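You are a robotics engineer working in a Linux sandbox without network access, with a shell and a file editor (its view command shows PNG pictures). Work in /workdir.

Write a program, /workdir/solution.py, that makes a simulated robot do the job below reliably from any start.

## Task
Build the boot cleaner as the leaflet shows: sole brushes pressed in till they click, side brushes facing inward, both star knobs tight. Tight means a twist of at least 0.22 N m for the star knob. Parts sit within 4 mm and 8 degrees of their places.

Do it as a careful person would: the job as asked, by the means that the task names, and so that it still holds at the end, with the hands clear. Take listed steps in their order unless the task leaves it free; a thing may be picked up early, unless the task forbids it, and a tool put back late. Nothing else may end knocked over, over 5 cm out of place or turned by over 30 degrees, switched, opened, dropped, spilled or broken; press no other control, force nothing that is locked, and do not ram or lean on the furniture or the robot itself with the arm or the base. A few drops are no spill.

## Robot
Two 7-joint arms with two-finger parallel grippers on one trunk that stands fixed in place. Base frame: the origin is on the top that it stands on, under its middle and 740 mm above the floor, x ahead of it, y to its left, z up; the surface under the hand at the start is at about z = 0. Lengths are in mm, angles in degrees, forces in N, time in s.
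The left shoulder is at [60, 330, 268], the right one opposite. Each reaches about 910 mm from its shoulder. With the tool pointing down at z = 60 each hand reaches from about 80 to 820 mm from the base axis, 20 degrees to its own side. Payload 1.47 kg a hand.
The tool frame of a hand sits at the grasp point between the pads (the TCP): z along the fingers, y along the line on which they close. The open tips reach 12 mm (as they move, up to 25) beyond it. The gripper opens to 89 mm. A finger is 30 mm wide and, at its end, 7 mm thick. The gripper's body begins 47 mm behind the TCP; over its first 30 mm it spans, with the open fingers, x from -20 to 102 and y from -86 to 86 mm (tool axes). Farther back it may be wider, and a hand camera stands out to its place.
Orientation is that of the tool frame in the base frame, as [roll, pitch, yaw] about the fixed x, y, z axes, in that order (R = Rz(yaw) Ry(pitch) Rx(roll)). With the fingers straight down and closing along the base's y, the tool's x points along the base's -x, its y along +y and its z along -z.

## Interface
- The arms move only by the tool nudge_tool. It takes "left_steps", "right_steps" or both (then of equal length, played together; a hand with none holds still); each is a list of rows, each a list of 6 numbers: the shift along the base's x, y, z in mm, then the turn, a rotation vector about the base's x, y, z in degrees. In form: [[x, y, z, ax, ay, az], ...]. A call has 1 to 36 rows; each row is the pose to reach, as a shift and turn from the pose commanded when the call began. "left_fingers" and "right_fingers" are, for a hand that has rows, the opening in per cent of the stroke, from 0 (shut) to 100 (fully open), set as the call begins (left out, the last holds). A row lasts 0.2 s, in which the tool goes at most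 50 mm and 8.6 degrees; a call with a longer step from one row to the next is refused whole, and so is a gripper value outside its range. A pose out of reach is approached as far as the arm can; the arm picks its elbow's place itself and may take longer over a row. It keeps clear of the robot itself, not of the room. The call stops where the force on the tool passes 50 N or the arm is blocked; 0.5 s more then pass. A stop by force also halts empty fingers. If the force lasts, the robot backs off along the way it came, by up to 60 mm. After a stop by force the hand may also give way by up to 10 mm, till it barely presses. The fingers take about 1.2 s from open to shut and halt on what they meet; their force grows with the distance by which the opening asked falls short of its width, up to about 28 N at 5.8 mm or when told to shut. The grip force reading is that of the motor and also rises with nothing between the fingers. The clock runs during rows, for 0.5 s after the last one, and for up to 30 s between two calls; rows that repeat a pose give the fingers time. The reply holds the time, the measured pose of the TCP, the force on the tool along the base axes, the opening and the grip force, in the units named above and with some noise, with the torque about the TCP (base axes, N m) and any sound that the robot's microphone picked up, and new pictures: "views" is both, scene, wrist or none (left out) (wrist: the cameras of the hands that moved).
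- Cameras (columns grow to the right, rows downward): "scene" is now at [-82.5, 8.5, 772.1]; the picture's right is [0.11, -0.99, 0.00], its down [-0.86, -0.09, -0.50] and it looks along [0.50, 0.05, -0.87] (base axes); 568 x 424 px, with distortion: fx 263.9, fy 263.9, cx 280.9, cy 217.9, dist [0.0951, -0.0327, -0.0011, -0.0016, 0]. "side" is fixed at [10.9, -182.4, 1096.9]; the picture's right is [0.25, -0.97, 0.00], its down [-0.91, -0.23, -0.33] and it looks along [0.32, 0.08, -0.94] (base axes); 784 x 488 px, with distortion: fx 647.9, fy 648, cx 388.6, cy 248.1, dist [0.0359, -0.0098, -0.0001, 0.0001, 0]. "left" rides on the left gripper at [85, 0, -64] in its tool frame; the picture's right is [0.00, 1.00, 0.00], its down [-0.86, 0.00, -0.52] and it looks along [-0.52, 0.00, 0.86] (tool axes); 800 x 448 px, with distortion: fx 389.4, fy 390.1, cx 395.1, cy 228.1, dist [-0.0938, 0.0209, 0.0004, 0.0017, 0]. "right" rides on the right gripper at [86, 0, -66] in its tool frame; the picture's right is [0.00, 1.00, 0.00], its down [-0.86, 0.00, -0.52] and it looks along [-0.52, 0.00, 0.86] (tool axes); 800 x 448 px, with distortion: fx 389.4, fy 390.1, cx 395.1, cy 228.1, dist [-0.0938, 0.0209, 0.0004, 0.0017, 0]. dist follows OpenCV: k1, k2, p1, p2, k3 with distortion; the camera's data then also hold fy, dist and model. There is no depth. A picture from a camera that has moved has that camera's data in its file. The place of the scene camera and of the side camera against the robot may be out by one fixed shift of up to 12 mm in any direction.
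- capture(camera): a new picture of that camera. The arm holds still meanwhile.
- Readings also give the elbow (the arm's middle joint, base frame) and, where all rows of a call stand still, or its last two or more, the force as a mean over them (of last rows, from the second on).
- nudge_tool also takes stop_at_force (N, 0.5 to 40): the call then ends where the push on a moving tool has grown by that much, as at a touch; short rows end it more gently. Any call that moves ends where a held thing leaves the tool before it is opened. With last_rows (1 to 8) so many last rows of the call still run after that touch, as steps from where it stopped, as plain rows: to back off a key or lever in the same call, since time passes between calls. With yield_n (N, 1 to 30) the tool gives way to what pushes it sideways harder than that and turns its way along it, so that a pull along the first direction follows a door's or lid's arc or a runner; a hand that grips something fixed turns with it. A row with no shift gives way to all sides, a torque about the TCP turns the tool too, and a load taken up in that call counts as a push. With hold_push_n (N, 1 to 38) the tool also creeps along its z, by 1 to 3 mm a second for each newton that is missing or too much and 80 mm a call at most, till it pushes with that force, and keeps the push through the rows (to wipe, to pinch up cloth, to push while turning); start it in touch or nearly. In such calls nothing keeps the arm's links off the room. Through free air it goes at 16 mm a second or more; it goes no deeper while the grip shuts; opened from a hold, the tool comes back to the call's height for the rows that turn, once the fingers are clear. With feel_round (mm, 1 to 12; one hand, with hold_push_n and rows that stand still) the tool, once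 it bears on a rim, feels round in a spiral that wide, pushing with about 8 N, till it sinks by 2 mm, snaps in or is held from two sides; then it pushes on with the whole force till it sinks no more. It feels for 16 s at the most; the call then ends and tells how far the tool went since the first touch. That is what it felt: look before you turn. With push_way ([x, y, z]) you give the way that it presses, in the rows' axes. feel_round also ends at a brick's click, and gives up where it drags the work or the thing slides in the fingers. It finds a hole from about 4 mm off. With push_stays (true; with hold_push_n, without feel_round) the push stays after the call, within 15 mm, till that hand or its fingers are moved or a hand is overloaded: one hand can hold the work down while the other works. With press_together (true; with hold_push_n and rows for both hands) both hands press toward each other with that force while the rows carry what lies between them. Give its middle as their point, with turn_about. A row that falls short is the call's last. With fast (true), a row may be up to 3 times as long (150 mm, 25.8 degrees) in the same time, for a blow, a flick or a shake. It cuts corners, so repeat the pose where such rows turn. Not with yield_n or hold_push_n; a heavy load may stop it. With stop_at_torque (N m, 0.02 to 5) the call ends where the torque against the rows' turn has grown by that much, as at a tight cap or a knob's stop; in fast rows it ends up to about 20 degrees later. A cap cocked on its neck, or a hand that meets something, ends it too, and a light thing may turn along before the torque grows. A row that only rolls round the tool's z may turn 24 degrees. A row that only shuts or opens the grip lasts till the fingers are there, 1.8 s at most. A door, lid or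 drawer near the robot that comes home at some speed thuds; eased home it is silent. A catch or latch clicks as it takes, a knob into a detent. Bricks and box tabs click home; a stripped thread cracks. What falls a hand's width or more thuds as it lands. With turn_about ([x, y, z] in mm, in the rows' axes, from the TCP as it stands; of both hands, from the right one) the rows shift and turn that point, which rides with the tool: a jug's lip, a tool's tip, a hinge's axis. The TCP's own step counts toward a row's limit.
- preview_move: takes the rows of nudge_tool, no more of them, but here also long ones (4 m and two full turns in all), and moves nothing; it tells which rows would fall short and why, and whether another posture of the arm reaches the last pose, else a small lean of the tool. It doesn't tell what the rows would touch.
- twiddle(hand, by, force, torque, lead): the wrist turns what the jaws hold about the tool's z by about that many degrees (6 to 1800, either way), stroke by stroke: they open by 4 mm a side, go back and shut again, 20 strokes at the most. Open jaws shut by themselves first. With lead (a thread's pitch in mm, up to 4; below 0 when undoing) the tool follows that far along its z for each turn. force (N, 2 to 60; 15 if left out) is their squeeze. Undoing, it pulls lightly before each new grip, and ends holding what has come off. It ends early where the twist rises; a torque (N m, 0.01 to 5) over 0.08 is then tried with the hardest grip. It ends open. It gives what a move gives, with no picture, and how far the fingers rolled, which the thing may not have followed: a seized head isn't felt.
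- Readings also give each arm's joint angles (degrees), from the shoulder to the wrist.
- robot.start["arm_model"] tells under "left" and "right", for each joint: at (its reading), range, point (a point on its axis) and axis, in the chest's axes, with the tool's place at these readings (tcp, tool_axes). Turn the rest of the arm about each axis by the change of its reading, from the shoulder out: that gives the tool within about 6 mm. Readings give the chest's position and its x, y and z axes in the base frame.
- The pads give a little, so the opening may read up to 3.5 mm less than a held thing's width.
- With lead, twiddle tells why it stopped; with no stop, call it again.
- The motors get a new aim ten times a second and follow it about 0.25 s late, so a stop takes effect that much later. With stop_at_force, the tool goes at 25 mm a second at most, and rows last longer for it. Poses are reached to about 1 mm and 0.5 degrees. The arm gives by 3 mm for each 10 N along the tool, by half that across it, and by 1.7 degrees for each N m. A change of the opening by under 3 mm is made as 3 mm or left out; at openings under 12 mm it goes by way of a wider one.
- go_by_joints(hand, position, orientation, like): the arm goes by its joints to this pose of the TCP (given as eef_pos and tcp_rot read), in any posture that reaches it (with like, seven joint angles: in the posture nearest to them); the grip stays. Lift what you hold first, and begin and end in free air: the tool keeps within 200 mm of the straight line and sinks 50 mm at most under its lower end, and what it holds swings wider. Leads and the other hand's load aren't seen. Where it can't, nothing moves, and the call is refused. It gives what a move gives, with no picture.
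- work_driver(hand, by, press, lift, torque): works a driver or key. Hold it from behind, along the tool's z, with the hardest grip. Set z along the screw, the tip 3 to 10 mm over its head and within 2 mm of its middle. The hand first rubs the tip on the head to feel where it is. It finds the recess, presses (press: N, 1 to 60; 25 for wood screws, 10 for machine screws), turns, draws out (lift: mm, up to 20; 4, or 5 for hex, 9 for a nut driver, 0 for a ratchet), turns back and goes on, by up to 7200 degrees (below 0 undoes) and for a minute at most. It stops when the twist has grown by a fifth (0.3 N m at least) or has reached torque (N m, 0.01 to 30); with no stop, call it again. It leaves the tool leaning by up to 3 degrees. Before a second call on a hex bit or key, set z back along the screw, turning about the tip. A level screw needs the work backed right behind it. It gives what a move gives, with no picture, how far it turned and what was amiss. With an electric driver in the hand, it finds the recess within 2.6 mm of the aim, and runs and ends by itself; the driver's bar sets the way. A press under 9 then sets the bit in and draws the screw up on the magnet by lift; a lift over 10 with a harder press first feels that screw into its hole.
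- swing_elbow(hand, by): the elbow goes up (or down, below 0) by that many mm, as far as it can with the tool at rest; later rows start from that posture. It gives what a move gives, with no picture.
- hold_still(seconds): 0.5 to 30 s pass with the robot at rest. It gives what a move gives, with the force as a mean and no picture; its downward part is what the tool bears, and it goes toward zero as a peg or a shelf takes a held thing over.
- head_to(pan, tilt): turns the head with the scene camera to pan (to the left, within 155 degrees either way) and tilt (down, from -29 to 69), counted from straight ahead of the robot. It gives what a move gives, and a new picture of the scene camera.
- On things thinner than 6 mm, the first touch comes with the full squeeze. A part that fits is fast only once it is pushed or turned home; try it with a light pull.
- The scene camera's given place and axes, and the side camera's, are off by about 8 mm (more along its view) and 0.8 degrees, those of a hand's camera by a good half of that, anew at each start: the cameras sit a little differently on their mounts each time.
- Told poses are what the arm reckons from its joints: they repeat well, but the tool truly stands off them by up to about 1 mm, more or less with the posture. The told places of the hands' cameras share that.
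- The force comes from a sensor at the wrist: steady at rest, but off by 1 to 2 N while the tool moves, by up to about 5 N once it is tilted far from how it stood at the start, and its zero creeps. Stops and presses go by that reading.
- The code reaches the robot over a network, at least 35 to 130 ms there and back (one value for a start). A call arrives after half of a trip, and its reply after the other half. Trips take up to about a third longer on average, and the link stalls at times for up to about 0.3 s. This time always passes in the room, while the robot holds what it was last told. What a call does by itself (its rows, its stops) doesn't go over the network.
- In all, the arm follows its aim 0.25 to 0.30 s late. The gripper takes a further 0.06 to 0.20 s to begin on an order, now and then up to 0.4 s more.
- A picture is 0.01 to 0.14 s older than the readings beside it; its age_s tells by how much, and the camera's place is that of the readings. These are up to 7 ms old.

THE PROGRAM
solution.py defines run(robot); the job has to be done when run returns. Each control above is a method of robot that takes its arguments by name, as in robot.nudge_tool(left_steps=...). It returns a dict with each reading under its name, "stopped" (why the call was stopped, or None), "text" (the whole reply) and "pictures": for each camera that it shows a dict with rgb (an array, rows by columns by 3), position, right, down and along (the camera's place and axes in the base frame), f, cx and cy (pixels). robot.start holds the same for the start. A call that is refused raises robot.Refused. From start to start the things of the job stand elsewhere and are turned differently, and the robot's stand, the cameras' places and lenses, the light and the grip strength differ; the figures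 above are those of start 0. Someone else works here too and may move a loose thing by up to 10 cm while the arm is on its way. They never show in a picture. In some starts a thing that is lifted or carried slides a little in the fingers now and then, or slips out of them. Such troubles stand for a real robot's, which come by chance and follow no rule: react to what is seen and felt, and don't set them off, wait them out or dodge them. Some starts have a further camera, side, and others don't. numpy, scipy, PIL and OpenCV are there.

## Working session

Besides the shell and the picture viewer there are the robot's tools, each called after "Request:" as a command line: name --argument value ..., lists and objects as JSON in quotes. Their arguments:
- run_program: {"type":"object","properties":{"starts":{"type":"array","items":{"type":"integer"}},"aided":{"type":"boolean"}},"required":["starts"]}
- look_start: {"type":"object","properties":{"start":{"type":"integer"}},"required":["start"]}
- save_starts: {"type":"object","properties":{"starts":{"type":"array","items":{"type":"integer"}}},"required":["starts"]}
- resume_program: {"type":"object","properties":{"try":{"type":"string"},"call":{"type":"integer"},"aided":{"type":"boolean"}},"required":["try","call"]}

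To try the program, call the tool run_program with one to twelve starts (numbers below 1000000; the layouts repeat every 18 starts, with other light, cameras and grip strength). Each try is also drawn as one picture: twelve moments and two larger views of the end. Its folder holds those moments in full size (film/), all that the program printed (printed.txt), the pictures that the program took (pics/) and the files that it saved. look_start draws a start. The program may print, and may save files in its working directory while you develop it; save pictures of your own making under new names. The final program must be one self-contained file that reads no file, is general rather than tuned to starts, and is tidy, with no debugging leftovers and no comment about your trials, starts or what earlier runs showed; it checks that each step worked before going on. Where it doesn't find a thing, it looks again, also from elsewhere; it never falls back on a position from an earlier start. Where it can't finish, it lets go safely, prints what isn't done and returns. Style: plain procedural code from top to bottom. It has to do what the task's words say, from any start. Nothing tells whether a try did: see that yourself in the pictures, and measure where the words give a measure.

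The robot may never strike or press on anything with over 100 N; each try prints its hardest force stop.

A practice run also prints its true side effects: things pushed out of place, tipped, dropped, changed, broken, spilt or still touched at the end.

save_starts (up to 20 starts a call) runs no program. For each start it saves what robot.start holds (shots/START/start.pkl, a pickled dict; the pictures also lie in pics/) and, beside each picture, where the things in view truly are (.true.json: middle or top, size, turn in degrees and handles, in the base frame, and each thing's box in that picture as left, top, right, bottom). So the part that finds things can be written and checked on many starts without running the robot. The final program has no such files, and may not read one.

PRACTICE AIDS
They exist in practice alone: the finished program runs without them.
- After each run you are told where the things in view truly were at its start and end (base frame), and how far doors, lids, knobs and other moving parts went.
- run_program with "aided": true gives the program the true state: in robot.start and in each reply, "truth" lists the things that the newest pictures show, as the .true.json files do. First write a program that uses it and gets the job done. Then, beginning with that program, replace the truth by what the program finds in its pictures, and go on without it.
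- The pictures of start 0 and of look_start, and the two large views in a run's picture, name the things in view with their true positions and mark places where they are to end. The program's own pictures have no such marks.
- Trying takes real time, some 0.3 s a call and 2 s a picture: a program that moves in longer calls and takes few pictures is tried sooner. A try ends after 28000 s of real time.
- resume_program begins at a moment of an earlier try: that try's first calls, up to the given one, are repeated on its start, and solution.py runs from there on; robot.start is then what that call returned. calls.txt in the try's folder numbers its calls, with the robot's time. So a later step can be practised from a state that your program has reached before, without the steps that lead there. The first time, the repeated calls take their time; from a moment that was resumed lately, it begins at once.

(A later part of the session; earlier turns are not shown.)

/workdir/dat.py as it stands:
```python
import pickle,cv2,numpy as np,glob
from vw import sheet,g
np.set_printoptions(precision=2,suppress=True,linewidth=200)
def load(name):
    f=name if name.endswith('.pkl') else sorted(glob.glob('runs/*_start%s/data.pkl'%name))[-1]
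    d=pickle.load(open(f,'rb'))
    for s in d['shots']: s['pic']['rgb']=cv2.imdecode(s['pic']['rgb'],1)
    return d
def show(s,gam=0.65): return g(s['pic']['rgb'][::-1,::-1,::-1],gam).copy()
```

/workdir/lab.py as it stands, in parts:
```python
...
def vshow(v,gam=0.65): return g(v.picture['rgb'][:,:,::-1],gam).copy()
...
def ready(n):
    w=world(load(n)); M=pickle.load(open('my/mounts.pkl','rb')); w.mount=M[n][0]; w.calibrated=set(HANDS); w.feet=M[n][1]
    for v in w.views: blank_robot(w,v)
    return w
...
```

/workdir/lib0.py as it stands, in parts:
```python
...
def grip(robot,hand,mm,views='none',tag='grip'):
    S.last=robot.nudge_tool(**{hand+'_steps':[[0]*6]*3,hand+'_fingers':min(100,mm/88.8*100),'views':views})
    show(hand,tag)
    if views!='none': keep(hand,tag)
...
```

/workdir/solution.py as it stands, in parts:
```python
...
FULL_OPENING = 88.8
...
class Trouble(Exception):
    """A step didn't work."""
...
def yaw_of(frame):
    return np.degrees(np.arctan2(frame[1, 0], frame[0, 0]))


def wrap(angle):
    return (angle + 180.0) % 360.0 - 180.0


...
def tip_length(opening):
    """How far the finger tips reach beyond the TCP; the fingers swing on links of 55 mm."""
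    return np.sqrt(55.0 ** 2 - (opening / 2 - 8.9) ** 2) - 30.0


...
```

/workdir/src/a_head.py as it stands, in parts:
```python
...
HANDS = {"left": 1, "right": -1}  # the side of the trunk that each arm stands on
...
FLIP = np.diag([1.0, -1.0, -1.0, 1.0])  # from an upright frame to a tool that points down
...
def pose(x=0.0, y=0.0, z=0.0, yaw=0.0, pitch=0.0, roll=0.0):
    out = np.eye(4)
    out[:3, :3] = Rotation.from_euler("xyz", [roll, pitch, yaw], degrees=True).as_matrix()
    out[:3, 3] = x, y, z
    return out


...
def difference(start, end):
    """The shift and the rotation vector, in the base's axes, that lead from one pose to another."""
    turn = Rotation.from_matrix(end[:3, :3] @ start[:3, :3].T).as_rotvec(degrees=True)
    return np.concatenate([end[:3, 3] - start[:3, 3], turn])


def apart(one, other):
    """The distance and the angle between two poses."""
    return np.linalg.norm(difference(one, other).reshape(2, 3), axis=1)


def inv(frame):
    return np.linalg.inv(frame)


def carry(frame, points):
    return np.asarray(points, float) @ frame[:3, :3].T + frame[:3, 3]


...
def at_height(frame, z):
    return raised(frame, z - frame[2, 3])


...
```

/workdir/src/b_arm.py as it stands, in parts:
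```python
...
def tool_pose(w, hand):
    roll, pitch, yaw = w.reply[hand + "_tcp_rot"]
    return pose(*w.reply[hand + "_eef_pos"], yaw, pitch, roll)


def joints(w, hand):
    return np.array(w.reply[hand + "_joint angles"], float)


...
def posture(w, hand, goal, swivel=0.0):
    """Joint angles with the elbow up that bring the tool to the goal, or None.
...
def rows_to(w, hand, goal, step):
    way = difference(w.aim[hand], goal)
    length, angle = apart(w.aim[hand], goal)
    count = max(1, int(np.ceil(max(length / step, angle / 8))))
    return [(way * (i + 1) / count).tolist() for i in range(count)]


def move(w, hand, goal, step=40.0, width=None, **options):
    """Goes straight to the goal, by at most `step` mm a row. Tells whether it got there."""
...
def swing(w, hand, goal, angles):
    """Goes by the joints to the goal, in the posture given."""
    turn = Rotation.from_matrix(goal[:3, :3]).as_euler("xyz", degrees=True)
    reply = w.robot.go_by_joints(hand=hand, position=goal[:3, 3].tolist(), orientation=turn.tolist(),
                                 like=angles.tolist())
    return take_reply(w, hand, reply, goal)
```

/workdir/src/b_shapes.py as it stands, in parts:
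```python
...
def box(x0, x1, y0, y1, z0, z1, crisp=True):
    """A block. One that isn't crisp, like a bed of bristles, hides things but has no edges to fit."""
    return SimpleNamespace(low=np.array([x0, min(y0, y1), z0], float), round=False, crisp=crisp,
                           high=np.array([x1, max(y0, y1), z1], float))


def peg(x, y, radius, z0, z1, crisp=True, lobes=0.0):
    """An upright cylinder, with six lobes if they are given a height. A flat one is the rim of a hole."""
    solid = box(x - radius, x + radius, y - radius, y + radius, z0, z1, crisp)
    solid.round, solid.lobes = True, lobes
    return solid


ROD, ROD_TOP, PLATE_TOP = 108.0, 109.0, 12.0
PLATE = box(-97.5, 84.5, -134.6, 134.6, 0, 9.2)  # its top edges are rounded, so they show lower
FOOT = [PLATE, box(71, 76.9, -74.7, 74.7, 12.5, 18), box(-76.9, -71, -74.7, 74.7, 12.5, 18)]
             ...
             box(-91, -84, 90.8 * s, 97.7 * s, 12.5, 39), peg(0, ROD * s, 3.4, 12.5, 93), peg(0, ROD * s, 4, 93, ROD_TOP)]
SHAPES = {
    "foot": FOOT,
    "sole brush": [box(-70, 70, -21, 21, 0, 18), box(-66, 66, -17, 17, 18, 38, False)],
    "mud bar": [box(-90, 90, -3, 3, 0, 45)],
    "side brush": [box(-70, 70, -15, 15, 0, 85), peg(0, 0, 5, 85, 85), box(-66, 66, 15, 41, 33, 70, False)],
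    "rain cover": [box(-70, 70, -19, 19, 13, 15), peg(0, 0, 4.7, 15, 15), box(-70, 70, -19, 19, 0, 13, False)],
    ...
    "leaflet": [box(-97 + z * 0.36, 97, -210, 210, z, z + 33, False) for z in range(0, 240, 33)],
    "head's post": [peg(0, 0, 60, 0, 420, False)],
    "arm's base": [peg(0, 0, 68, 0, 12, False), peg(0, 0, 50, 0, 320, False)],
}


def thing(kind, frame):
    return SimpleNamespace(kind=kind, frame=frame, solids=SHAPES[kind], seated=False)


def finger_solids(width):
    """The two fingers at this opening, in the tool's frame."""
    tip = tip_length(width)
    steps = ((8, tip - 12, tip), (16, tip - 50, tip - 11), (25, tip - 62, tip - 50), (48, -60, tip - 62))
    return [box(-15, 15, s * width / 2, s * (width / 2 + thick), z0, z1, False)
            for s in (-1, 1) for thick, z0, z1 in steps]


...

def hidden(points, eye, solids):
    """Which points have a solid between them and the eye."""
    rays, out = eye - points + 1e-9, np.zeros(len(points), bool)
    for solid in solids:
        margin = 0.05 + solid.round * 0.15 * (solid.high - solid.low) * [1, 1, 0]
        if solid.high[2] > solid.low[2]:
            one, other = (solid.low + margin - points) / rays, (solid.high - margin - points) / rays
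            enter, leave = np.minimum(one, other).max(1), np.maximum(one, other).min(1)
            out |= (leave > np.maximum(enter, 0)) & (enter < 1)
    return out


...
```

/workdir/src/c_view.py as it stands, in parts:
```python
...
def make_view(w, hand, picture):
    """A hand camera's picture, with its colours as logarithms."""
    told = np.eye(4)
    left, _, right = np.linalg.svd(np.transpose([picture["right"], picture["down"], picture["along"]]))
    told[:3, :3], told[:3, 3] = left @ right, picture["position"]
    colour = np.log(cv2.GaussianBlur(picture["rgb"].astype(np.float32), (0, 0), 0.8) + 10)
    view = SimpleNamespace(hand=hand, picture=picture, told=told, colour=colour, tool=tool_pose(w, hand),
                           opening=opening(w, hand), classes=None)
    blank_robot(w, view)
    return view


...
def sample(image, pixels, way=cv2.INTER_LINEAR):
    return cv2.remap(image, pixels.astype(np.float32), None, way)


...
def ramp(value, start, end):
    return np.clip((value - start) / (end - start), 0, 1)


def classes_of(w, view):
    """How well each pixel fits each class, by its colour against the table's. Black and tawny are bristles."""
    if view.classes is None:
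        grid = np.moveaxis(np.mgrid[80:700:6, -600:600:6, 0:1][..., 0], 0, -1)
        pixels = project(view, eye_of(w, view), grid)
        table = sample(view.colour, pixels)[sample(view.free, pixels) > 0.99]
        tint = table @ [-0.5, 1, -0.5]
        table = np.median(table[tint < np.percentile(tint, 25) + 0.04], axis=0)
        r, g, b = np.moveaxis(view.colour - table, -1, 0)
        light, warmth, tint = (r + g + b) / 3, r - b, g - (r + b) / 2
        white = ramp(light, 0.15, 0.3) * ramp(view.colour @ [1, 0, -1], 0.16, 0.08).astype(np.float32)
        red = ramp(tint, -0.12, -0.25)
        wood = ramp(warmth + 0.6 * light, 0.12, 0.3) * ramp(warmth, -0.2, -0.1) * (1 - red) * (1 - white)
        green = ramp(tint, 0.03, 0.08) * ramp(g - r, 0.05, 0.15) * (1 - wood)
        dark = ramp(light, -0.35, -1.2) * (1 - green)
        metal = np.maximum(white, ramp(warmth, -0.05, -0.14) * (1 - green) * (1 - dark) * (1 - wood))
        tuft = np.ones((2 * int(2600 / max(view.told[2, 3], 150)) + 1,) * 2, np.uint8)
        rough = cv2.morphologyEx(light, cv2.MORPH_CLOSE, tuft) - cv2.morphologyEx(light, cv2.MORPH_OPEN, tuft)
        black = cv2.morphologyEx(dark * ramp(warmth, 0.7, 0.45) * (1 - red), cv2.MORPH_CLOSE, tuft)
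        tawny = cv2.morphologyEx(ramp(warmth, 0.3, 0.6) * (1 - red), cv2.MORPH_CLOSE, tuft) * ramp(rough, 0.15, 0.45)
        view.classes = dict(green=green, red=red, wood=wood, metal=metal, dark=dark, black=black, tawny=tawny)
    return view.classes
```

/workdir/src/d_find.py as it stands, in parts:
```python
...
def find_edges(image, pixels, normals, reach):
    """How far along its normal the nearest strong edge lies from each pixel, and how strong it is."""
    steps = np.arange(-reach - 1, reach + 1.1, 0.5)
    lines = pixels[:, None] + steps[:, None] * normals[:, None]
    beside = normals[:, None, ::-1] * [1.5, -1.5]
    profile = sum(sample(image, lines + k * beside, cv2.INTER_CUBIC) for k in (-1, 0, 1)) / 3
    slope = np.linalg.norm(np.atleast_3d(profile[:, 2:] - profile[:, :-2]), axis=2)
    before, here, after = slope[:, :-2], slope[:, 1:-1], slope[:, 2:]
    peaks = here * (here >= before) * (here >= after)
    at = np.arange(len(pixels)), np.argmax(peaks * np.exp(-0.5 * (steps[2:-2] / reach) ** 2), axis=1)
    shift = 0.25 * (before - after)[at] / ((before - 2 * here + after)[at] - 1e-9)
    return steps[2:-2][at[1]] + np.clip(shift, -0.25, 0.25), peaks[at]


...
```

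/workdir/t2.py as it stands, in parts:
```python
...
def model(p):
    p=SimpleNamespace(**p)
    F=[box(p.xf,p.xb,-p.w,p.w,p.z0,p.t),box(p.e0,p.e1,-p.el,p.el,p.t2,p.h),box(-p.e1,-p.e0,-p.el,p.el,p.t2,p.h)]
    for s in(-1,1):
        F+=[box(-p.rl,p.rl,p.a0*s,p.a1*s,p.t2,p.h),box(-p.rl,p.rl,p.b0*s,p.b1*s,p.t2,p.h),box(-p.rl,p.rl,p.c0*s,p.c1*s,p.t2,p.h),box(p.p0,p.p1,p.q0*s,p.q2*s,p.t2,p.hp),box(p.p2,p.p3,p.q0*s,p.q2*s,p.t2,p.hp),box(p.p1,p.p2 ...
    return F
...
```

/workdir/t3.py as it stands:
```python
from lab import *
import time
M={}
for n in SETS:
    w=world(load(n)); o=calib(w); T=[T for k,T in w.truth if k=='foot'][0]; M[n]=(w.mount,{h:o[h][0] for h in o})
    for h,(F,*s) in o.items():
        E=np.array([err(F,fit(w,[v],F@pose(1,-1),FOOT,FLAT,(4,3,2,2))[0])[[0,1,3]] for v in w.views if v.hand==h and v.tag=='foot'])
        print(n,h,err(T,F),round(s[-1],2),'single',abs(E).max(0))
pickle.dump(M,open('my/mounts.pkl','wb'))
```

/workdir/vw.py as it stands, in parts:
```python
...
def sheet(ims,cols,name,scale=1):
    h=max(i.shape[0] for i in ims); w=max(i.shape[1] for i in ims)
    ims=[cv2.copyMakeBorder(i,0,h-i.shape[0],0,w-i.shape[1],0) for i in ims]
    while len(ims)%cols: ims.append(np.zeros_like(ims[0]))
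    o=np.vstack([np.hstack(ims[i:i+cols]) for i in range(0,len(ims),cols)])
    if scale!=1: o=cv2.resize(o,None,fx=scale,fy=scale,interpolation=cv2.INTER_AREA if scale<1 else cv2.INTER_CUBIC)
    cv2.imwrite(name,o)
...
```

View /workdir/my/a.png

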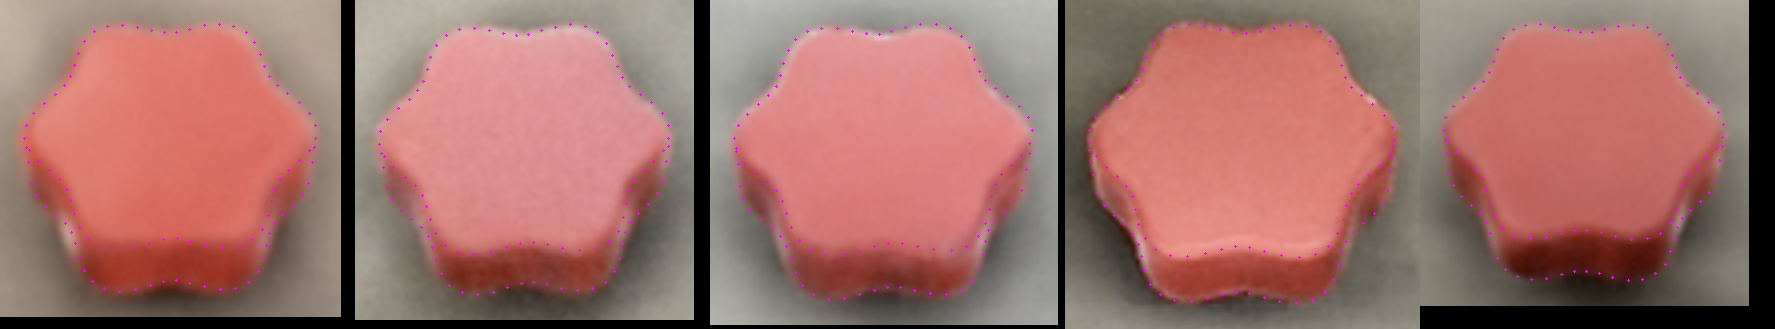

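```bash
cd /workdir; cat > t8.py <<'E'
from lab import *
st=pickle.load(open('shots/0/start.pkl','rb')); w=SimpleNamespace(robot=SimpleNamespace(start=st))
for sw in (168,130,90):
  for r in (115,150,190,400):
    print(sw,r,[ (lambda q:None if q is None else q.round().astype(int).tolist())(posture(w,'left',pose(60+r,330,z,0)@FLIP,sw)) for z in (35,240)])
L=pickle.load(open('my/layouts.pkl','rb'))
for i in (0,7): print([(k[:4],T[:2,3].round().tolist()) for k,T in L[i] if T[1,3]>150])
E
python3 t8.py
cat > test_tail.py <<'E'
def run(robot):
    w = SimpleNamespace(robot=robot, reply=robot.start, aim={})
    w.aim = {h: tool_pose(w, h) for h in HANDS}
    def jump(h, g, sw=0):
        q = posture(w, h, g, sw)
        if q is None: return 'noIK'
        try: return 'ok' if swing(w, h, g, q) and abs(joints(w, h) - q).max() < 5 else 'other' + str(joints(w, h).round())
        except robot.Refused as e: return 'REF ' + str(e)[:30]
    park = {h: pose(190, s * 687, 380, s * 70) @ FLIP for h, s in HANDS.items()}
    for h in HANDS: move(w, h, at_height(w.aim[h], 390), width=62)
    for h in HANDS: jump(h, park[h])
    h = 'left'; home = pose(400, 400, 260, 0) @ FLIP
    for r in (115, 135, 170):
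        for yaw in (0, 70, -70, 110, 180):
            g = pose(60, 330, 0, 40) @ pose(r, 0, 240, yaw) @ FLIP
            sw = max((168, -168), key=lambda s: -abs(q[6]) if (q := posture(w, h, g, s)) is not None else -999)
            jump(h, home); a = jump(h, g, sw); out = [r, yaw, sw, a]
            if a == 'ok':
                t = robot.preview_move(left_steps=rows_to(w, h, at_height(g, 36), 20))['text']
                out.append(t[:110] if 'short' in t else 'pv ok')
                out += [move(w, h, at_height(g, 90), step=20), w.reply['stopped'], joints(w, h).round().astype(int).tolist()]
                if r == 135 and yaw == 0: robot.capture(camera='scene')
                out.append(move(w, h, g, step=30))
            print(*out)
E
cat src/a_head.py src/b_arm.py test_tail.py > solution.py
```

```text
168 115 [[27, -15, -20, 170, 168, -24, -161], [37, -46, -16, 151, 168, -74, -151]]
168 150 [[41, -8, -35, 164, 168, -24, -163], [34, -38, -19, 146, 168, -70, -157]]
168 190 [[92, -5, -87, 156, 168, -25, -164], [36, -29, -23, 140, 168, -68, -160]]
168 400 [[-11, 32, 15, 109, 168, -41, -169], [-30, 18, 38, 96, 168, -70, -169]]
130 115 [None, None]
130 150 [[85, -29, -64, 170, 130, -35, -112], None]
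130 190 [[96, -26, -79, 161, 130, -35, -117], None]
130 400 [[-41, 45, 58, 114, 130, -51, -135], [-55, 50, 94, 101, 130, -86, -134]]
90 115 [None, None]
90 150 [None, None]
90 190 [None, None]
90 400 [[-96, -93, 87, 136, 90, 95, -53], None]
[('sole', [307.0, 291.0]), ('sole', [450.0, 451.0]), ('star', [595.0, 213.0])]
[('sole', [269.0, 222.0])]
```

Request:
run_program --starts '[7]'

```text
start 7: the program ran to its end; ended at 101 s after 56 calls; force stops 0; side effects: none; picture: runs/012_start7/film.png
truly, at the start (base frame, mm): boot cleaner foot middle [362.0, -122.0, 55.0], turned -90.0 degrees; side brush middle [416.0, 124.0, 43.0], turned -10.0 degrees; rain cover middle [139.0, -494.0, 8.0], turned 166.0 degrees; side brush middle [375.0, -535.0, 43.0], turned 5.0 degrees; rain cover middle [102.0, -60.0, 8.0], turned -12.0 degrees; mud bar middle [507.0, -283.0, 29.0], turned -104.0 degrees; sole brush middle [269.0, 222.0, 19.0], turned 4.0 degrees; sole brush middle [541.0, 25.0, 19.0], turned -179.0 degrees; sole brush middle [310.0, -372.0, 19.0], turned -77.0 degrees; star knob middle [234.0, -238.0, 12.0], turned -91.0 degrees; star knob middle [167.0, -265.0, 12.0], turned -1.0 degrees; slotted rest middle [507.0, -283.0, 9.0], turned -104.0 degrees; boot cleaner leaflet middle [654.0, -439.0, 133.0], turned -90.0 degrees
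truly, at the end (base frame, mm): boot cleaner foot middle [362.0, -122.0, 55.0], turned -90.0 degrees; side brush middle [416.0, 124.0, 43.0], turned -10.0 degrees; rain cover middle [139.0, -494.0, 8.0], turned 166.0 degrees; side brush middle [375.0, -535.0, 43.0], turned 5.0 degrees; rain cover middle [102.0, -60.0, 8.0], turned -12.0 degrees; mud bar middle [507.0, -283.0, 29.0], turned -104.0 degrees; sole brush middle [269.0, 222.0, 19.0], turned 4.0 degrees; sole brush middle [541.0, 25.0, 19.0], turned -179.0 degrees; sole brush middle [310.0, -372.0, 19.0], turned -77.0 degrees; star knob middle [234.0, -238.0, 12.0], turned -91.0 degrees; star knob middle [167.0, -265.0, 12.0], turned -1.0 degrees
115 0 168 ok left hand would fall short: row 1, 2, 3, 4, 5, 6, 7, 8, 9, 10, 11 (row 1: the arm would meet the robot's body; False None [2, -47, -19, 153, 166, -73, -146] True
115 70 168 REF it found no way there; nothing
115 -70 -168 REF it found no way there; nothing
115 110 168 REF it found no way there; nothing
115 180 -168 REF it found no way there; nothing
135 0 168 ok pv ok True None [8, -29, -33, 166, 156, -42, -143] True
135 70 168 REF it found no way there; nothing
135 -70 -168 REF it found no way there; nothing
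135 110 168 REF it found no way there; nothing
135 180 -168 REF it found no way there; nothing
170 0 168 ok pv ok True None [18, -23, -45, 159, 155, -40, -144] True
170 70 168 ok pv ok True None [1, -18, -34, 158, 165, -38, -89] True
170 -70 -168 ok pv ok True None [-77, -17, 29, 158, -166, -38, 90] True
170 110 168 ok pv ok True None [-1, -17, -31, 158, 166, -38, -50] True
170 180 -168 ok left hand would fall short: row 2, 3, 4, 5, 6, 7, 8, 9, 10, 11 (row 2: the arm would meet the robot's body; sh False None [-58, -29, 11, 146, -174, -62, -11] True
```

```bash
cd /workdir; cat > test_tail.py <<'E'
def run(robot):
    w = SimpleNamespace(robot=robot, reply=robot.start, aim={})
    w.aim = {h: tool_pose(w, h) for h in HANDS}
    def jump(h, g, sw=0):
        q = posture(w, h, g, sw)
        if q is None: return 'noIK'
        try: return 'ok' if swing(w, h, g, q) and abs(joints(w, h) - q).max() < 5 else 'other' + str(joints(w, h).round())
        except robot.Refused as e: return 'REF'
    for h in HANDS: move(w, h, at_height(w.aim[h], 390), width=60)
    h = 'right'; home = pose(400, 50, 260, 50) @ FLIP
    for name, park in (('A', pose(190, 687, 380, 70)), ('B', pose(250, 880, 400, 70))):
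        print('park', name, jump('left', park @ FLIP), w.reply['left_elbow'])
        for x, y, yaws in ((125, 236, (-55, 0, 35, 80)), (179, 321, (0, 45, 90, -90)), (131, 169, (-14, 166)), (104, 208, (0,))):
            for yaw in yaws:
                g = pose(x, y, 130, yaw) @ FLIP; out = [x, y, yaw]
                jump(h, home)
                a = jump(h, at_height(g, 200)); out.append(a)
                if a != 'ok':
                    t = robot.preview_move(right_steps=[difference(w.aim[h], at_height(g, z)).tolist() for z in (200, 130, 36)])['text']
                else:
                    t = robot.preview_move(right_steps=rows_to(w, h, at_height(g, 36), 42))['text']
                print(*out, t[t.index('short') + 6:][:130] if 'short' in t else 'pv ok')
E
cat src/a_head.py src/b_arm.py test_tail.py > solution.py
```

```text
(no output)
```

Request:
run_program --starts '[6]'

```text
start 6: the program ran to its end; ended at 34 s after 70 calls; force stops 0; side effects: none; picture: runs/013_start6/film.png
truly, at the start (base frame, mm): boot cleaner foot middle [366.0, 100.0, 55.0], turned -90.0 degrees; side brush middle [568.0, 260.0, 43.0], turned -85.0 degrees; rain cover middle [131.0, 46.0, 8.0], turned 28.0 degrees; side brush middle [451.0, -181.0, 43.0], turned -151.0 degrees; rain cover middle [217.0, 178.0, 8.0], turned 3.0 degrees; mud bar middle [498.0, 72.0, 29.0], turned -93.0 degrees; sole brush middle [272.0, 340.0, 19.0], turned 78.0 degrees; sole brush middle [385.0, 496.0, 19.0], turned -132.0 degrees; sole brush middle [261.0, -93.0, 19.0], turned -90.0 degrees; star knob middle [125.0, 236.0, 12.0], turned 6.0 degrees; star knob middle [266.0, -199.0, 12.0], turned 1.0 degrees; slotted rest middle [498.0, 72.0, 9.0], turned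 -93.0 degrees; boot cleaner leaflet middle [664.0, -217.0, 133.0], turned -89.0 degrees
truly, at the end (base frame, mm): boot cleaner foot middle [366.0, 100.0, 55.0], turned -90.0 degrees; side brush middle [568.0, 260.0, 43.0], turned -85.0 degrees; rain cover middle [131.0, 46.0, 8.0], turned 28.0 degrees; side brush middle [451.0, -181.0, 43.0], turned -151.0 degrees; rain cover middle [217.0, 178.0, 8.0], turned 3.0 degrees; mud bar middle [498.0, 72.0, 29.0], turned -93.0 degrees; sole brush middle [272.0, 340.0, 19.0], turned 78.0 degrees; sole brush middle [385.0, 496.0, 19.0], turned -132.0 degrees; sole brush middle [261.0, -93.0, 19.0], turned -90.0 degrees; star knob middle [125.0, 236.0, 12.0], turned 6.0 degrees; star knob middle [266.0, -199.0, 12.0], turned 1.0 degrees; slotted rest middle [498.0, 72.0, 9.0], turned -93.0 degrees; boot cleaner leaflet middle [664.0, -217.0, 133.0], turned -89.0 degrees
 other arm; short by 80.0 mm and 7.0 degrees; no clear posture reaches the last pose fr
179 321 0 REF  row 1, 2, 3 (row 1: the arm would meet the other arm; short by 94.0 mm and 13.0 degrees; no clear posture reaches the last pose f
179 321 45 REF  row 1, 2, 3 (row 1: the arm would meet the other arm; short by 116.0 mm and 1.0 degrees; no clear posture reaches the last pose f
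179 321 90 REF  row 1, 2, 3 (row 1: the arm would meet the other arm; short by 115.0 mm and 13.0 degrees; no clear posture reaches the last pose 
179 321 -90 REF  row 1, 2, 3 (row 1: the arm would meet the other arm; short by 97.0 mm and 38.0 degrees; no clear posture reaches the last pose f
131 169 -14 REF  row 1, 2, 3 (row 1: the arm would meet the other arm; short by 13.0 mm and 3.0 degrees; another posture of the arm reaches the la
131 169 166 REF  row 1 (row 1: the arm would meet the other arm; short by 6.0 mm and 2.0 degrees; another posture of the arm reaches the last pose
104 208 0 REF  row 1, 2, 3 (row 1: the arm would meet the other arm; short by 79.0 mm and 11.0 degrees; no clear posture reaches the last pose f
park B ok [122.0, 505.9, 499.8]
125 236 -55 REF  row 1, 2, 3 (row 1: the arm would meet the other arm; short by 56.0 mm and 17.0 degrees; no clear posture reaches the last pose f
125 236 0 REF  row 1, 2, 3 (row 1: the arm would meet the other arm; short by 92.0 mm and 13.0 degrees; no clear posture reaches the last pose f
125 236 35 REF  row 1, 2, 3 (row 1: the arm would meet the other arm; short by 95.0 mm and 4.0 degrees; no clear posture reaches the last pose fr
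125 236 80 REF  row 1, 2, 3 (row 1: the arm would meet the other arm; short by 72.0 mm and 6.0 degrees; no clear posture reaches the last pose fr
179 321 0 REF  row 1, 2, 3 (row 1: the arm would meet the other arm; short by 82.0 mm and 11.0 degrees; no clear posture reaches the last pose f
179 321 45 REF  row 1, 2, 3 (row 1: the arm would meet the other arm; short by 116.0 mm and 1.0 degrees; no clear posture reaches the last pose f
179 321 90 REF  row 1, 2, 3 (row 1: the arm would meet the other arm; short by 112.0 mm and 13.0 degrees; no clear posture reaches the last pose 
179 321 -90 REF  row 1, 2, 3 (row 1: the arm would meet the other arm; short by 95.0 mm and 37.0 degrees; no clear posture reaches the last pose f
131 169 -14 REF pv ok
131 169 166 REF pv ok
104 208 0 REF  row 1, 2, 3 (row 1: the arm would meet the other arm; short by 79.0 mm and 11.0 degrees; no clear posture reaches the last pose f
```

```bash
cd /workdir; python3 - <<'E'
s=open('src/c_view.py').read()
s=s.replace('''    colour = np.log(cv2.GaussianBlur(picture["rgb"].astype(np.float32), (0, 0), 0.8) + 10)
''','''    colour = cv2.GaussianBlur(picture["rgb"].astype(np.float32), (0, 0), 0.8) / 255
''').replace('''"""A hand camera's picture, with its colours as logarithms."""''','''"""A hand camera's picture, with the pose that the robot tells for the camera."""''')
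s=s.replace('''        table = sample(view.colour, pixels)[''','''        logs = np.log(view.colour + 0.04)
        table = sample(logs, pixels)[''').replace("np.moveaxis(view.colour - table","np.moveaxis(logs - table").replace("ramp(view.colour @ [1, 0, -1], 0.16, 0.08).astype(np.float32)","ramp(logs[..., 0] - logs[..., 2], 0.16, 0.08)")
open('src/c_view.py','w').write(s)
s=open('src/d_find.py').read()
s=s.replace('''    return steps[2:-2][at[1]] + np.clip(shift, -0.25, 0.25), peaks[at]
''','''    level = np.atleast_3d(profile[:, 2:-2]).mean(axis=2)[at]
    return steps[2:-2][at[1]] + np.clip(shift, -0.25, 0.25), peaks[at] / (abs(level) + 0.04)
''')
open('src/d_find.py','w').write(s)
E
python3 t3.py; sed -i 's/^par=dict.*/par=dict(xf=-97.5,xb=84.5,w=134.6,t=9.2,z0=0,t2=12.5,e0=71,e1=76.9,el=74.7,h=18,rl=59.7,a0=22,a1=33.9,b0=78,b1=91.8,c0=124.1,c1=130.8,p0=-97,p1=-91.1,p2=-83.9,p3=-77.8,q0=78.4,q1=90.7,q2=97.6,hp=39,ry=108,rr=4,r2=3.4,rm=93,rt=109,fs=0.)/; s/peg(0,p.ry\*s,p.rr,p.t2,p.rt)/peg(0,p.ry*s,p.r2,p.t2,p.rm),peg(0,p.ry*s,p.rr,p.rm,p.rt)/' t2.py; python3 t2.py fs rt | tail -2
```

```text
16 left [ 0.91 -1.68  0.    0.38] 0.8 single [0.2  0.69 0.18]
16 right [ 0.1  -0.52  0.    0.49] 0.82 single [0.47 0.09 0.08]
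20 left [ 1.06 -0.15  0.   -0.32] 0.83 single [0.38 0.24 0.08]
20 right [ 0.24 -0.11  0.   -0.38] 0.83 single [0.21 0.23 0.06]
21 left [ 2.07  0.07  0.   -0.34] 0.79 single [0.31 0.35 0.25]
21 right [ 1.12 -0.74  0.   -0.45] 0.82 single [0.18 0.16 0.06]
22 left [-1.25 -0.75  0.    0.  ] 0.81 single [0.45 0.22 0.07]
22 right [-1.13  0.09  0.    0.3 ] 0.83 single [0.24 0.15 0.07]
25 left [ 0.89 -0.74  0.   -0.12] 0.81 single [0.32 0.15 0.06]
25 right [ 0.13 -0.9   0.   -0.15] 0.82 single [0.13 0.14 0.04]
26 left [ 0.26 -0.87  0.    0.17] 0.8 single [0.44 0.17 0.1 ]
26 right [-0.69  0.05  0.    0.23] 0.79 single [0.23 0.39 0.08]
0.436 [] -0.04
{'xf': -97.48, 'xb': 84.66, 'w': 134.59, 't': 9.83, 'z0': 0.14, 't2': 12.32, 'e0': 71.21, 'e1': 76.64, 'el': 74.52, 'h': 18.7, 'rl': 59.52, 'a0': 22.16, 'a1': 33.62, 'b0': 78.2, 'b1': 91.51, 'c0': 124.34, 'c1': 130.55, 'p0': -97.01, 'p1': -91.54, 'p2': -83.39, 'p3': -77.8, 'q0': 78.3, 'q1': 91.25, 'q2': 97.64, 'hp': 39.75, 'ry': 107.74, 'rr': 3.7, 'r2': 3.75, 'rm': 93.25, 'rt': 109.0, 'fs': 0.0}
```

```bash
cd /workdir; python3 - <<'E'
import pickle
sh=pickle.load(open('runs/006_start0/shots.pkl','rb'))
print([(i,s['tag'],s['opening'][s['cam']]) for i,s in enumerate(sh) if s['tag'] in('lift',)])
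s=open('src/b_shapes.py').read()
a=s.index("PLATE = box"); b=s.index("SHAPES = {")
s=s[:a]+'''PLATE = box(-97.5, 84.6, -134.6, 134.6, 0, 9.8)  # its top edges are rounded, so they show lower
FOOT = [PLATE, box(71.2, 76.7, -74.5, 74.5, 12.3, 18.7), box(-76.7, -71.2, -74.5, 74.5, 12.3, 18.7)]
for s in (-1, 1):
    FOOT += [box(-59.5, 59.5, y0 * s, y1 * s, 12.3, 18.7) for y0, y1 in ((22.2, 33.7), (78.2, 91.6), (124.3, 130.6))]
    FOOT += [box(-97, -91.5, 78.3 * s, 97.6 * s, 12.3, 39.8), box(-83.4, -77.8, 78.3 * s, 97.6 * s, 12.3, 39.8),
             box(-91.5, -83.4, 91.2 * s, 97.6 * s, 12.3, 39.8), peg(0, ROD * s, 3.8, 12.3, ROD_TOP)]
'''+s[b:]
s=s.replace('''    "head's post": [peg(0, 0, 60, 0, 420, False)],
    "arm's base": [peg(0, 0, 68, 0, 12, False), peg(0, 0, 50, 0, 320, False)],
}
''','''    "head's post": [peg(0, 0, 56, 0, 70, False), peg(0, 0, 44, 70, 420, False)],
    "arm's base": [peg(0, 0, 66, 0, 12, False), peg(0, 0, 50, 0, 160, False), peg(0, 0, 68, 160, 330, False)],
}
HAND = [box(-20, 20, -52, 52, -80, -47), box(-57, 40, -52, 52, -150, -78), box(20, 112, -46, 46, -110, -58),
        peg(0, 0, 48, -300, -150)]
''')
s=s.replace('''def hidden(''','''def filling(solids):
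    """Points that fill the solids, about 14 mm apart."""
    points = []
    for solid in solids:
        grid = np.array(list(itertools.product(*(np.linspace(low, high, int((high - low) / 14) + 2)
                                                 for low, high in zip(solid.low, solid.high)))))
        points.append(grid[distances(grid, solid) < 0.1])
    return np.vstack(points)


def distances(points, solid):
    """How far each point lies outside a solid."""
    half = (solid.high - solid.low) / 2
    off = abs(points - solid.low - half)
    if solid.round:
        off[:, 0], off[:, 1] = np.hypot(off[:, 0], off[:, 1]), 0
    return np.linalg.norm(np.maximum(off - half, 0), axis=1) + np.minimum((off - half).max(axis=1), 0)


def room(points, things):
    """The least distance from the points to the things, counted up to 40 mm."""
    least = 40.0
    for other in things:
        local = carry(inv(other.frame), points)
        local = local[np.all(abs(local[:, :2]) < (260 if other.kind in ("foot", "leaflet") else 135), axis=1)]
        least = min([least] + [distances(local, solid).min() for solid in other.solids if len(local)])
    return least


def hidden(''')
open('src/b_shapes.py','w').write(s)
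E
python3 t3.py | awk '{print $1,$2,$(NF-5),$(NF-4),$(NF-3),$(NF-2),$(NF-1),$NF}' | head -4
python3 - <<'E'
from lab import *
w=ready('22'); ims=[]
w2=ready('16')
for ww,i in ((w,3),(w,9),(w2,11),(w2,29)):
    v=([v for v in ww.views if v.tag=='survey'][i] if ww is w else ww.views[i])
    ims.append((vshow(v)*(0.55+0.45*v.free[...,None])).astype(np.uint8)[::-1,::-1])
sheet(ims,2,'my/a.png',0.8)
E
```

```text
[(2, 'lift', 42.0), (9, 'lift', 42.0), (16, 'lift', 42.0), (23, 'lift', 6.0), (29, 'lift', 30.0), (36, 'lift', 37.9), (43, 'lift', 35.5)]
16 left 0.35] 0.85 single [0.21 0.7 0.13]
16 right 0.47] 0.85 single [0.52 0.19 0.11]
20 left -0.33] 0.86 single [0.44 0.35 0.06]
20 right -0.37] 0.85 single [0.35 0.2 0.06]
```

View /workdir/my/a.png

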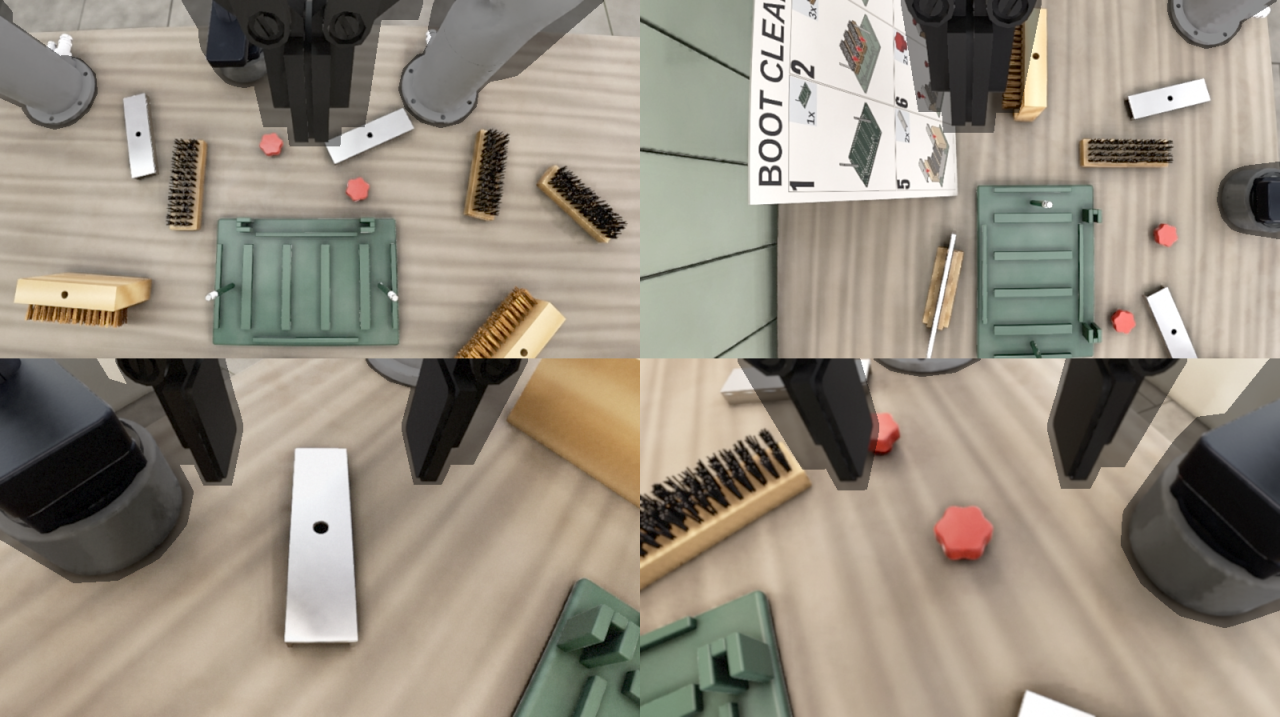

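```bash
cd /workdir; grep -h "twiddle" runs/00[789]_start0/solution.py | head -4; grep -h -A3 "hold_push_n" runs/006_start0/solution.py | head; cat > src/e_plan.py <<'E'
# ---------------------------------------------------------------- planning

# The parts in the leaflet's order. width: between the pads; tips: height of the finger tips over the
# part's underside; offset: of the grip along the part; release: the opening to let go with; entry and
# bottom: heights of the underside where the part first meets its seat and where it comes to rest.
PARTS = {
    "sole brush": SimpleNamespace(width=42, tips=11, offset=32, release=48, entry=20, bottom=13.3,
                                  seats=[pose(0, y) for y in (0, -56, 56)]),
    "mud bar": SimpleNamespace(width=6, tips=28, offset=0, release=14, entry=40, bottom=PLATE_TOP,
                               seats=[pose(-87.5, 0, 0, 90)]),
    "side brush": SimpleNamespace(width=30, tips=72, offset=0, release=50, entry=ROD_TOP, bottom=PLATE_TOP,
                                  seats=[pose(0, -ROD), pose(0, ROD, 0, 180)]),
    "rain cover": SimpleNamespace(width=38, tips=3, offset=0, release=56, entry=97, bottom=85,
                                  seats=[pose(0, -ROD), pose(0, ROD)]),
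    "star knob": SimpleNamespace(width=35.5, tips=11, offset=0, release=52, entry=ROD_TOP, bottom=107,
                                 seats=[pose(0, -ROD), pose(0, ROD)]),
}
HOVER = 110.0  # how far back from its grip the hand looks at a part


def seated(w, kind=None):
    """The parts that are built in, at their places in the base frame."""
    return [thing(its_kind, w.foot.frame @ place) for its_kind, place in w.built if kind in (None, its_kind)]


def free_seats(w, kind):
    taken = [place for its_kind, place in w.built if its_kind == kind]
    seats = [seat for seat in PARTS[kind].seats if all(apart(seat, at_height(place, 0))[0] > 20 for place in taken)]
    return seats[:1] if kind == "sole brush" and not taken else seats


def surroundings(w, but=None):
    """All that stands about, apart from the foot and what is built onto it."""
    return [other for other in w.loose if other is not but] + list(w.fixed.values()) + w.trunk


def hand_points(width, held=None):
    """Points that fill the hand and the part that it holds, in the tool's frame."""
    points = filling(HAND + finger_solids(width))
    return points if held is None else np.vstack([points, carry(held.grip, filling(held.solids))])


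def shoulder(w, hand):
    return np.array(w.robot.start["arm_model"][hand]["point"][0][:2])


def waypoint(w, hand, tool, height):
    """The pose above this one, and clear of the arm's own shoulder, from which the arm can swing."""
    out = tool[:2, 3] - shoulder(w, hand)
    out *= max(200 / np.linalg.norm(out) - 1, 0)
    return pose(*out, max(height - tool[2, 3], 0)) @ tool


def swivel_for(w, hand, tools):
    """The forearm's roll with which the arm reaches all these poses, and the hand's roll then; or None."""
    other = next(name for name in HANDS if name != hand)
    if min(np.linalg.norm(tool[:2, 3] - shoulder(w, other)) for tool in tools) < 220:
        return None
    for swivels in ((0,), (168, -168)):
        choice = []
        for swivel in swivels:
            postures = [posture(w, hand, tool, swivel) for tool in tools + [waypoint(w, hand, tools[-1], 260)]]
            if all(angles is not None and abs(angles[6]) < 165 for angles in postures):
                choice.append((swivel, postures[0][6]))
        if choice:
            return min(choice, key=lambda pair: abs(pair[1]))
    return None


def turns_of(kind):
    return {"star knob": range(0, 360, 30), "side brush": (0,)}.get(kind, (0, 180))


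def choose_seat(w, hand, kind, grip):
    """The free seat that suits this hand and grip best, as (place on the foot, swivel); or None."""
    choice, points = [], hand_points(PARTS[kind].release)
    for seat, turn in itertools.product(free_seats(w, kind), turns_of(kind)):
        place = seat @ pose(z=PARTS[kind].bottom, yaw=turn)
        tool = w.foot.frame @ place @ inv(grip)
        space = room(carry(tool, points), surroundings(w, w.held))
        found = swivel_for(w, hand, [tool]) if space > 5 else None
        if found:
            roll = abs(found[1] - (80 if kind == "star knob" else 0))
            far = np.linalg.norm(tool[:2, 3] - shoulder(w, hand))
            choice.append((abs(found[0]) + roll / 10 + far / 20 - min(space, 25), place, found[0]))
    return min(choice, key=lambda entry: entry[0])[1:] if choice else None


def choose_spot(w, hand, part):
    """A free spot on the table where this hand can put its part down and take it anew, as (frame, swivel)."""
    others = surroundings(w, part) + [w.foot]
    ys = [other.frame[1, 3] for other in others]
    outline = filling([box(-80, 80, -50, 50, 0, 10)])
    choice = []
    for x, y in itertools.product(range(180, 600, 25), np.arange(min(ys), max(ys), 25)):
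        out = (x, y) - shoulder(w, hand)
        for turn in (0, 60, -60) if 270 < np.linalg.norm(out) < 560 else ():
            facing = pose(x, y, 0, np.degrees(np.arctan2(out[1], out[0])) + turn)
            frame = facing @ pose(yaw=180 * (part.grip[0, 0] < 0))
            choice.append((apart(frame, part.frame)[0] / 20 + abs(turn) / 20 - room(carry(frame, outline), others), frame))
    for _, frame in sorted(choice, key=lambda entry: entry[0]):
        tool = frame @ inv(part.grip)
        found = room(carry(tool, hand_points(FULL_OPENING, part)), others) > 8 and swivel_for(w, hand, [tool])
        if found:
            return frame, found[0]
    raise Trouble(f"there is no room to put the {part.kind} down")


def grasps_of(kind):
    """The ways to hold a part, as (awkwardness, the tool's pose in the part's frame).

    The upright grip is the one to build with. The others get a part out of a tight corner.
    """
    data = PARTS[kind]
    offsets = {data.offset} | ({-50, -25, 0, 25, 50} if kind not in ("star knob", "mud bar") else set())
    leans = (0,) if kind == "mud bar" else (0, -14, 14, -26, 26)
    for turn, offset, lean in itertools.product(sorted({0, 180, *turns_of(kind)}), sorted(offsets), leans):
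        tips = pose(yaw=turn) @ pose(offset, 0, data.tips + 12 * abs(np.sin(np.radians(lean))))
        awkward = 0 if (offset, lean) == (data.offset, 0) else 100 + abs(lean) / 3 + abs(offset) / 10
        yield awkward, tips @ FLIP @ pose(pitch=lean) @ pose(z=-tip_length(data.width))


def choose_grasp(w, parts):
    """The best way to take one of these parts that hasn't failed yet."""
    choice = []
    for part in parts:
        others = surroundings(w, part) + [w.foot] + seated(w)
        for extra in (24, 10):
            points = hand_points(PARTS[part.kind].width + extra)
            for number, (awkward, grasp) in enumerate(grasps_of(part.kind)):
                tool = part.frame @ grasp
                space = min(room(carry(tool @ pose(z=-back), points), others) for back in (0, HOVER / 2, HOVER))
                for hand in HANDS:
                    out = tool[:2, 3] - shoulder(w, hand)
                    turned = abs(wrap(yaw_of(tool) - np.degrees(np.arctan2(out[1], out[0]))))
                    cost = awkward - extra / 2 - 2 * min(space, 22) + abs(np.linalg.norm(out) - 380) / 20 + turned / 30
                    if space > 2 and (hand, number) not in part.failed:
                        choice.append((cost + 5 * (hand != w.hand), SimpleNamespace(
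                            part=part, hand=hand, grasp=grasp, width=PARTS[part.kind].width + extra,
                            name=(hand, number), awkward=awkward > 0)))
    for _, plan in sorted(choice, key=lambda entry: entry[0]):
        tool = plan.part.frame @ plan.grasp
        found = swivel_for(w, plan.hand, [tool, tool @ pose(z=-HOVER)])
        if found:
            plan.swivel = found[0]
            return plan
    raise Trouble(f"no hand can take the {parts[0].kind}")


E
python3 - <<'E'
s=open('/workdir/src/b_shapes.py').read()
s=s.replace("solids=SHAPES[kind], seated=False)","solids=SHAPES[kind], grip=None, failed=set())")
open('/workdir/src/b_shapes.py','w').write(s)
E
cat > t9.py <<'E'
from lab import *
import time,sys
st=pickle.load(open('shots/0/start.pkl','rb')); L=pickle.load(open('my/layouts.pkl','rb'))
for i in map(int,sys.argv[1:]):
    w=SimpleNamespace(robot=SimpleNamespace(start=st),built=[],held=None,hand='left',trunk=[thing("head's post",pose())]+[thing("arm's base",pose(60,330*s)) for s in (-1,1)])
    w.loose=[thing(k,T) for k,T in L[i] if k in PARTS]; w.fixed={k:thing(k,T) for k,T in L[i] if k in('rest','leaflet')}; w.foot=[thing(k,T) for k,T in L[i] if k=='foot'][0]
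    t=time.time(); out=[]
    for k in PARTS:
        while free_seats(w,k):
            try: p=choose_grasp(w,[q for q in w.loose if q.kind==k])
            except Trouble as e: out.append('FAIL '+k); w.built.append((k,free_seats(w,k)[0])); continue
            w.hand=p.hand; w.held=p.part; p.part.grip=inv(p.grasp); tool=p.part.frame@p.grasp
            sp=room(carry(tool,hand_points(p.width)),surroundings(w,p.part)+[w.foot]+seated(w)); r=np.linalg.norm(tool[:2,3]-shoulder(w,p.hand))
            s=None if p.awkward else choose_seat(w,p.hand,k,p.part.grip)
            if s is None or sp<10 or p.swivel or s[1]: out.append('%s %s r%d sw%d sp%d%s'%(k[:4],p.hand[0],r,p.swivel,sp,' VIA lean%d'%np.degrees(np.arccos(-tool[2,2])) if s is None else ' seatsw'*bool(s[1])))
            if s is None: p.part.frame=choose_spot(w,p.hand,p.part)[0]
            else: w.loose=[q for q in w.loose if q is not p.part]; w.built.append((k,s[0]))
            w.held=None
    print(i,round(time.time()-t),'s',' | '.join(out))
E
(python3 t9.py 0 1 2 3 4 5 6 7 8 > my/o1.txt 2>&1 & python3 t9.py 9 10 11 12 13 14 15 16 17 > my/o2.txt 2>&1; wait); cat my/o1.txt my/o2.txt
```

```text
    S.last=robot.twiddle(hand=h,**kw)
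    S.last=robot.twiddle(hand=h,**kw)
    S.cmd[hand]=None if (S.last['stopped'] or 'hold_push_n' in kw or 'yield_n' in kw) else (np.array(p,float),R)
    if not S.quiet: show(hand,tag+' err %s'%(pose(hand)[0]-p))
    if views!='none': keep(hand,tag)
    return S.last
--
    rel(robot,h,[0,0,0],8,tag='push',hold_push_n=25)
    go(robot,h,F(0,y,190),R,views='wrist',tag='done')
def run(robot):
    S.last=robot.start; S.quiet=True
Still running in the background as job /tmp/bash_jobs.1000/260131a36cda (pid 3458).
```

```bash
cd /workdir; kill -- -$(cat /tmp/bash_jobs.1000/260131a36cda/pid); cat my/o1.txt my/o2.txt; grep -h "by=" runs/00[789]_start0/solution.py | head -5; cat > my/p.py <<'E'
from lab import *
import time
st=pickle.load(open('shots/0/start.pkl','rb')); L=pickle.load(open('my/layouts.pkl','rb')); i=0
w=SimpleNamespace(robot=SimpleNamespace(start=st),built=[],held=None,hand='left',trunk=[thing("head's post",pose())]+[thing("arm's base",pose(60,330*s)) for s in (-1,1)])
w.loose=[thing(k,T) for k,T in L[i] if k in PARTS]; w.fixed={k:thing(k,T) for k,T in L[i] if k in('rest','leaflet')}; w.foot=[thing(k,T) for k,T in L[i] if k=='foot'][0]
t=time.time(); P=hand_points(60); print(len(P),time.time()-t)
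t=time.time(); room(carry(pose(300,100,40)@FLIP,P),surroundings(w)+[w.foot]); print(time.time()-t)
t=time.time(); posture(w,'left',pose(300,100,40)@FLIP); print(time.time()-t)
t=time.time(); posture(w,'left',pose(150,330,40)@FLIP); print(time.time()-t)
t=time.time(); p=choose_grasp(w,[q for q in w.loose if q.kind=='sole brush']); print(time.time()-t)
t=time.time(); print(choose_seat(w,p.hand,'sole brush',inv(p.grasp))); print(time.time()-t)
E
PYTHONPATH=. timeout 200 python3 my/p.py
```

```text
0 14 s sole r r221 sw168 sp33 | star r r218 sw-168 sp40
1 15 s sole l r213 sw-168 sp13 | sole l r228 sw168 sp40 | rain l r173 sw168 sp22 | rain r r178 sw168 sp40 | star l r392 sw0 sp8
2 15 s rain l r192 sw168 sp40 | rain r r217 sw168 sp40
3 16 s sole l r213 sw-168 sp23 | rain l r311 sw0 sp9 | rain l r208 sw168 sp28
4 18 s sole l r188 sw-168 sp27 | rain r r186 sw168 sp40 | rain l r150 sw-168 sp22 | star l r226 sw-168 sp19
5 17 s sole r r206 sw-168 sp15 | sole l r146 sw168 sp4 | rain r r148 sw-168 sp21 VIA lean14
6 19 s rain r r382 sw0 sp9 | rain l r218 sw-168 sp7 | star l r120 sw168 sp23 VIA lean14
7 19 s rain r r182 sw168 sp37 | rain l r440 sw0 sp23 VIA lean0 | star r r196 sw-168 sp15 | star r r131 sw-168 sp21 VIA lean25
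8 14 s sole l r220 sw-168 sp40 | rain l r144 sw-168 sp14 | star l r150 sw-168 sp10
    tw(robot,h,by=360,lead=2.0,torque=0.4)
    tw(robot,h,by=1800,lead=2.0,torque=0.4)
    tw(robot,h,by=360,lead=2.0,torque=0.4)
    tw(robot,h,by=720,lead=1.25,torque=0.4)
    tw(robot,h,by=720,lead=1.25,torque=0.4)Traceback (most recent call last):
  File "/workdir/my/p.py", line 1, in <module>
    from lab import *
  File "/workdir/lab.py", line 1, in <module>
    from dat import *
  File "/workdir/dat.py", line 1, in <module>
    import pickle,cv2,numpy as np,glob
ModuleNotFoundError: No module named 'cv2'
```

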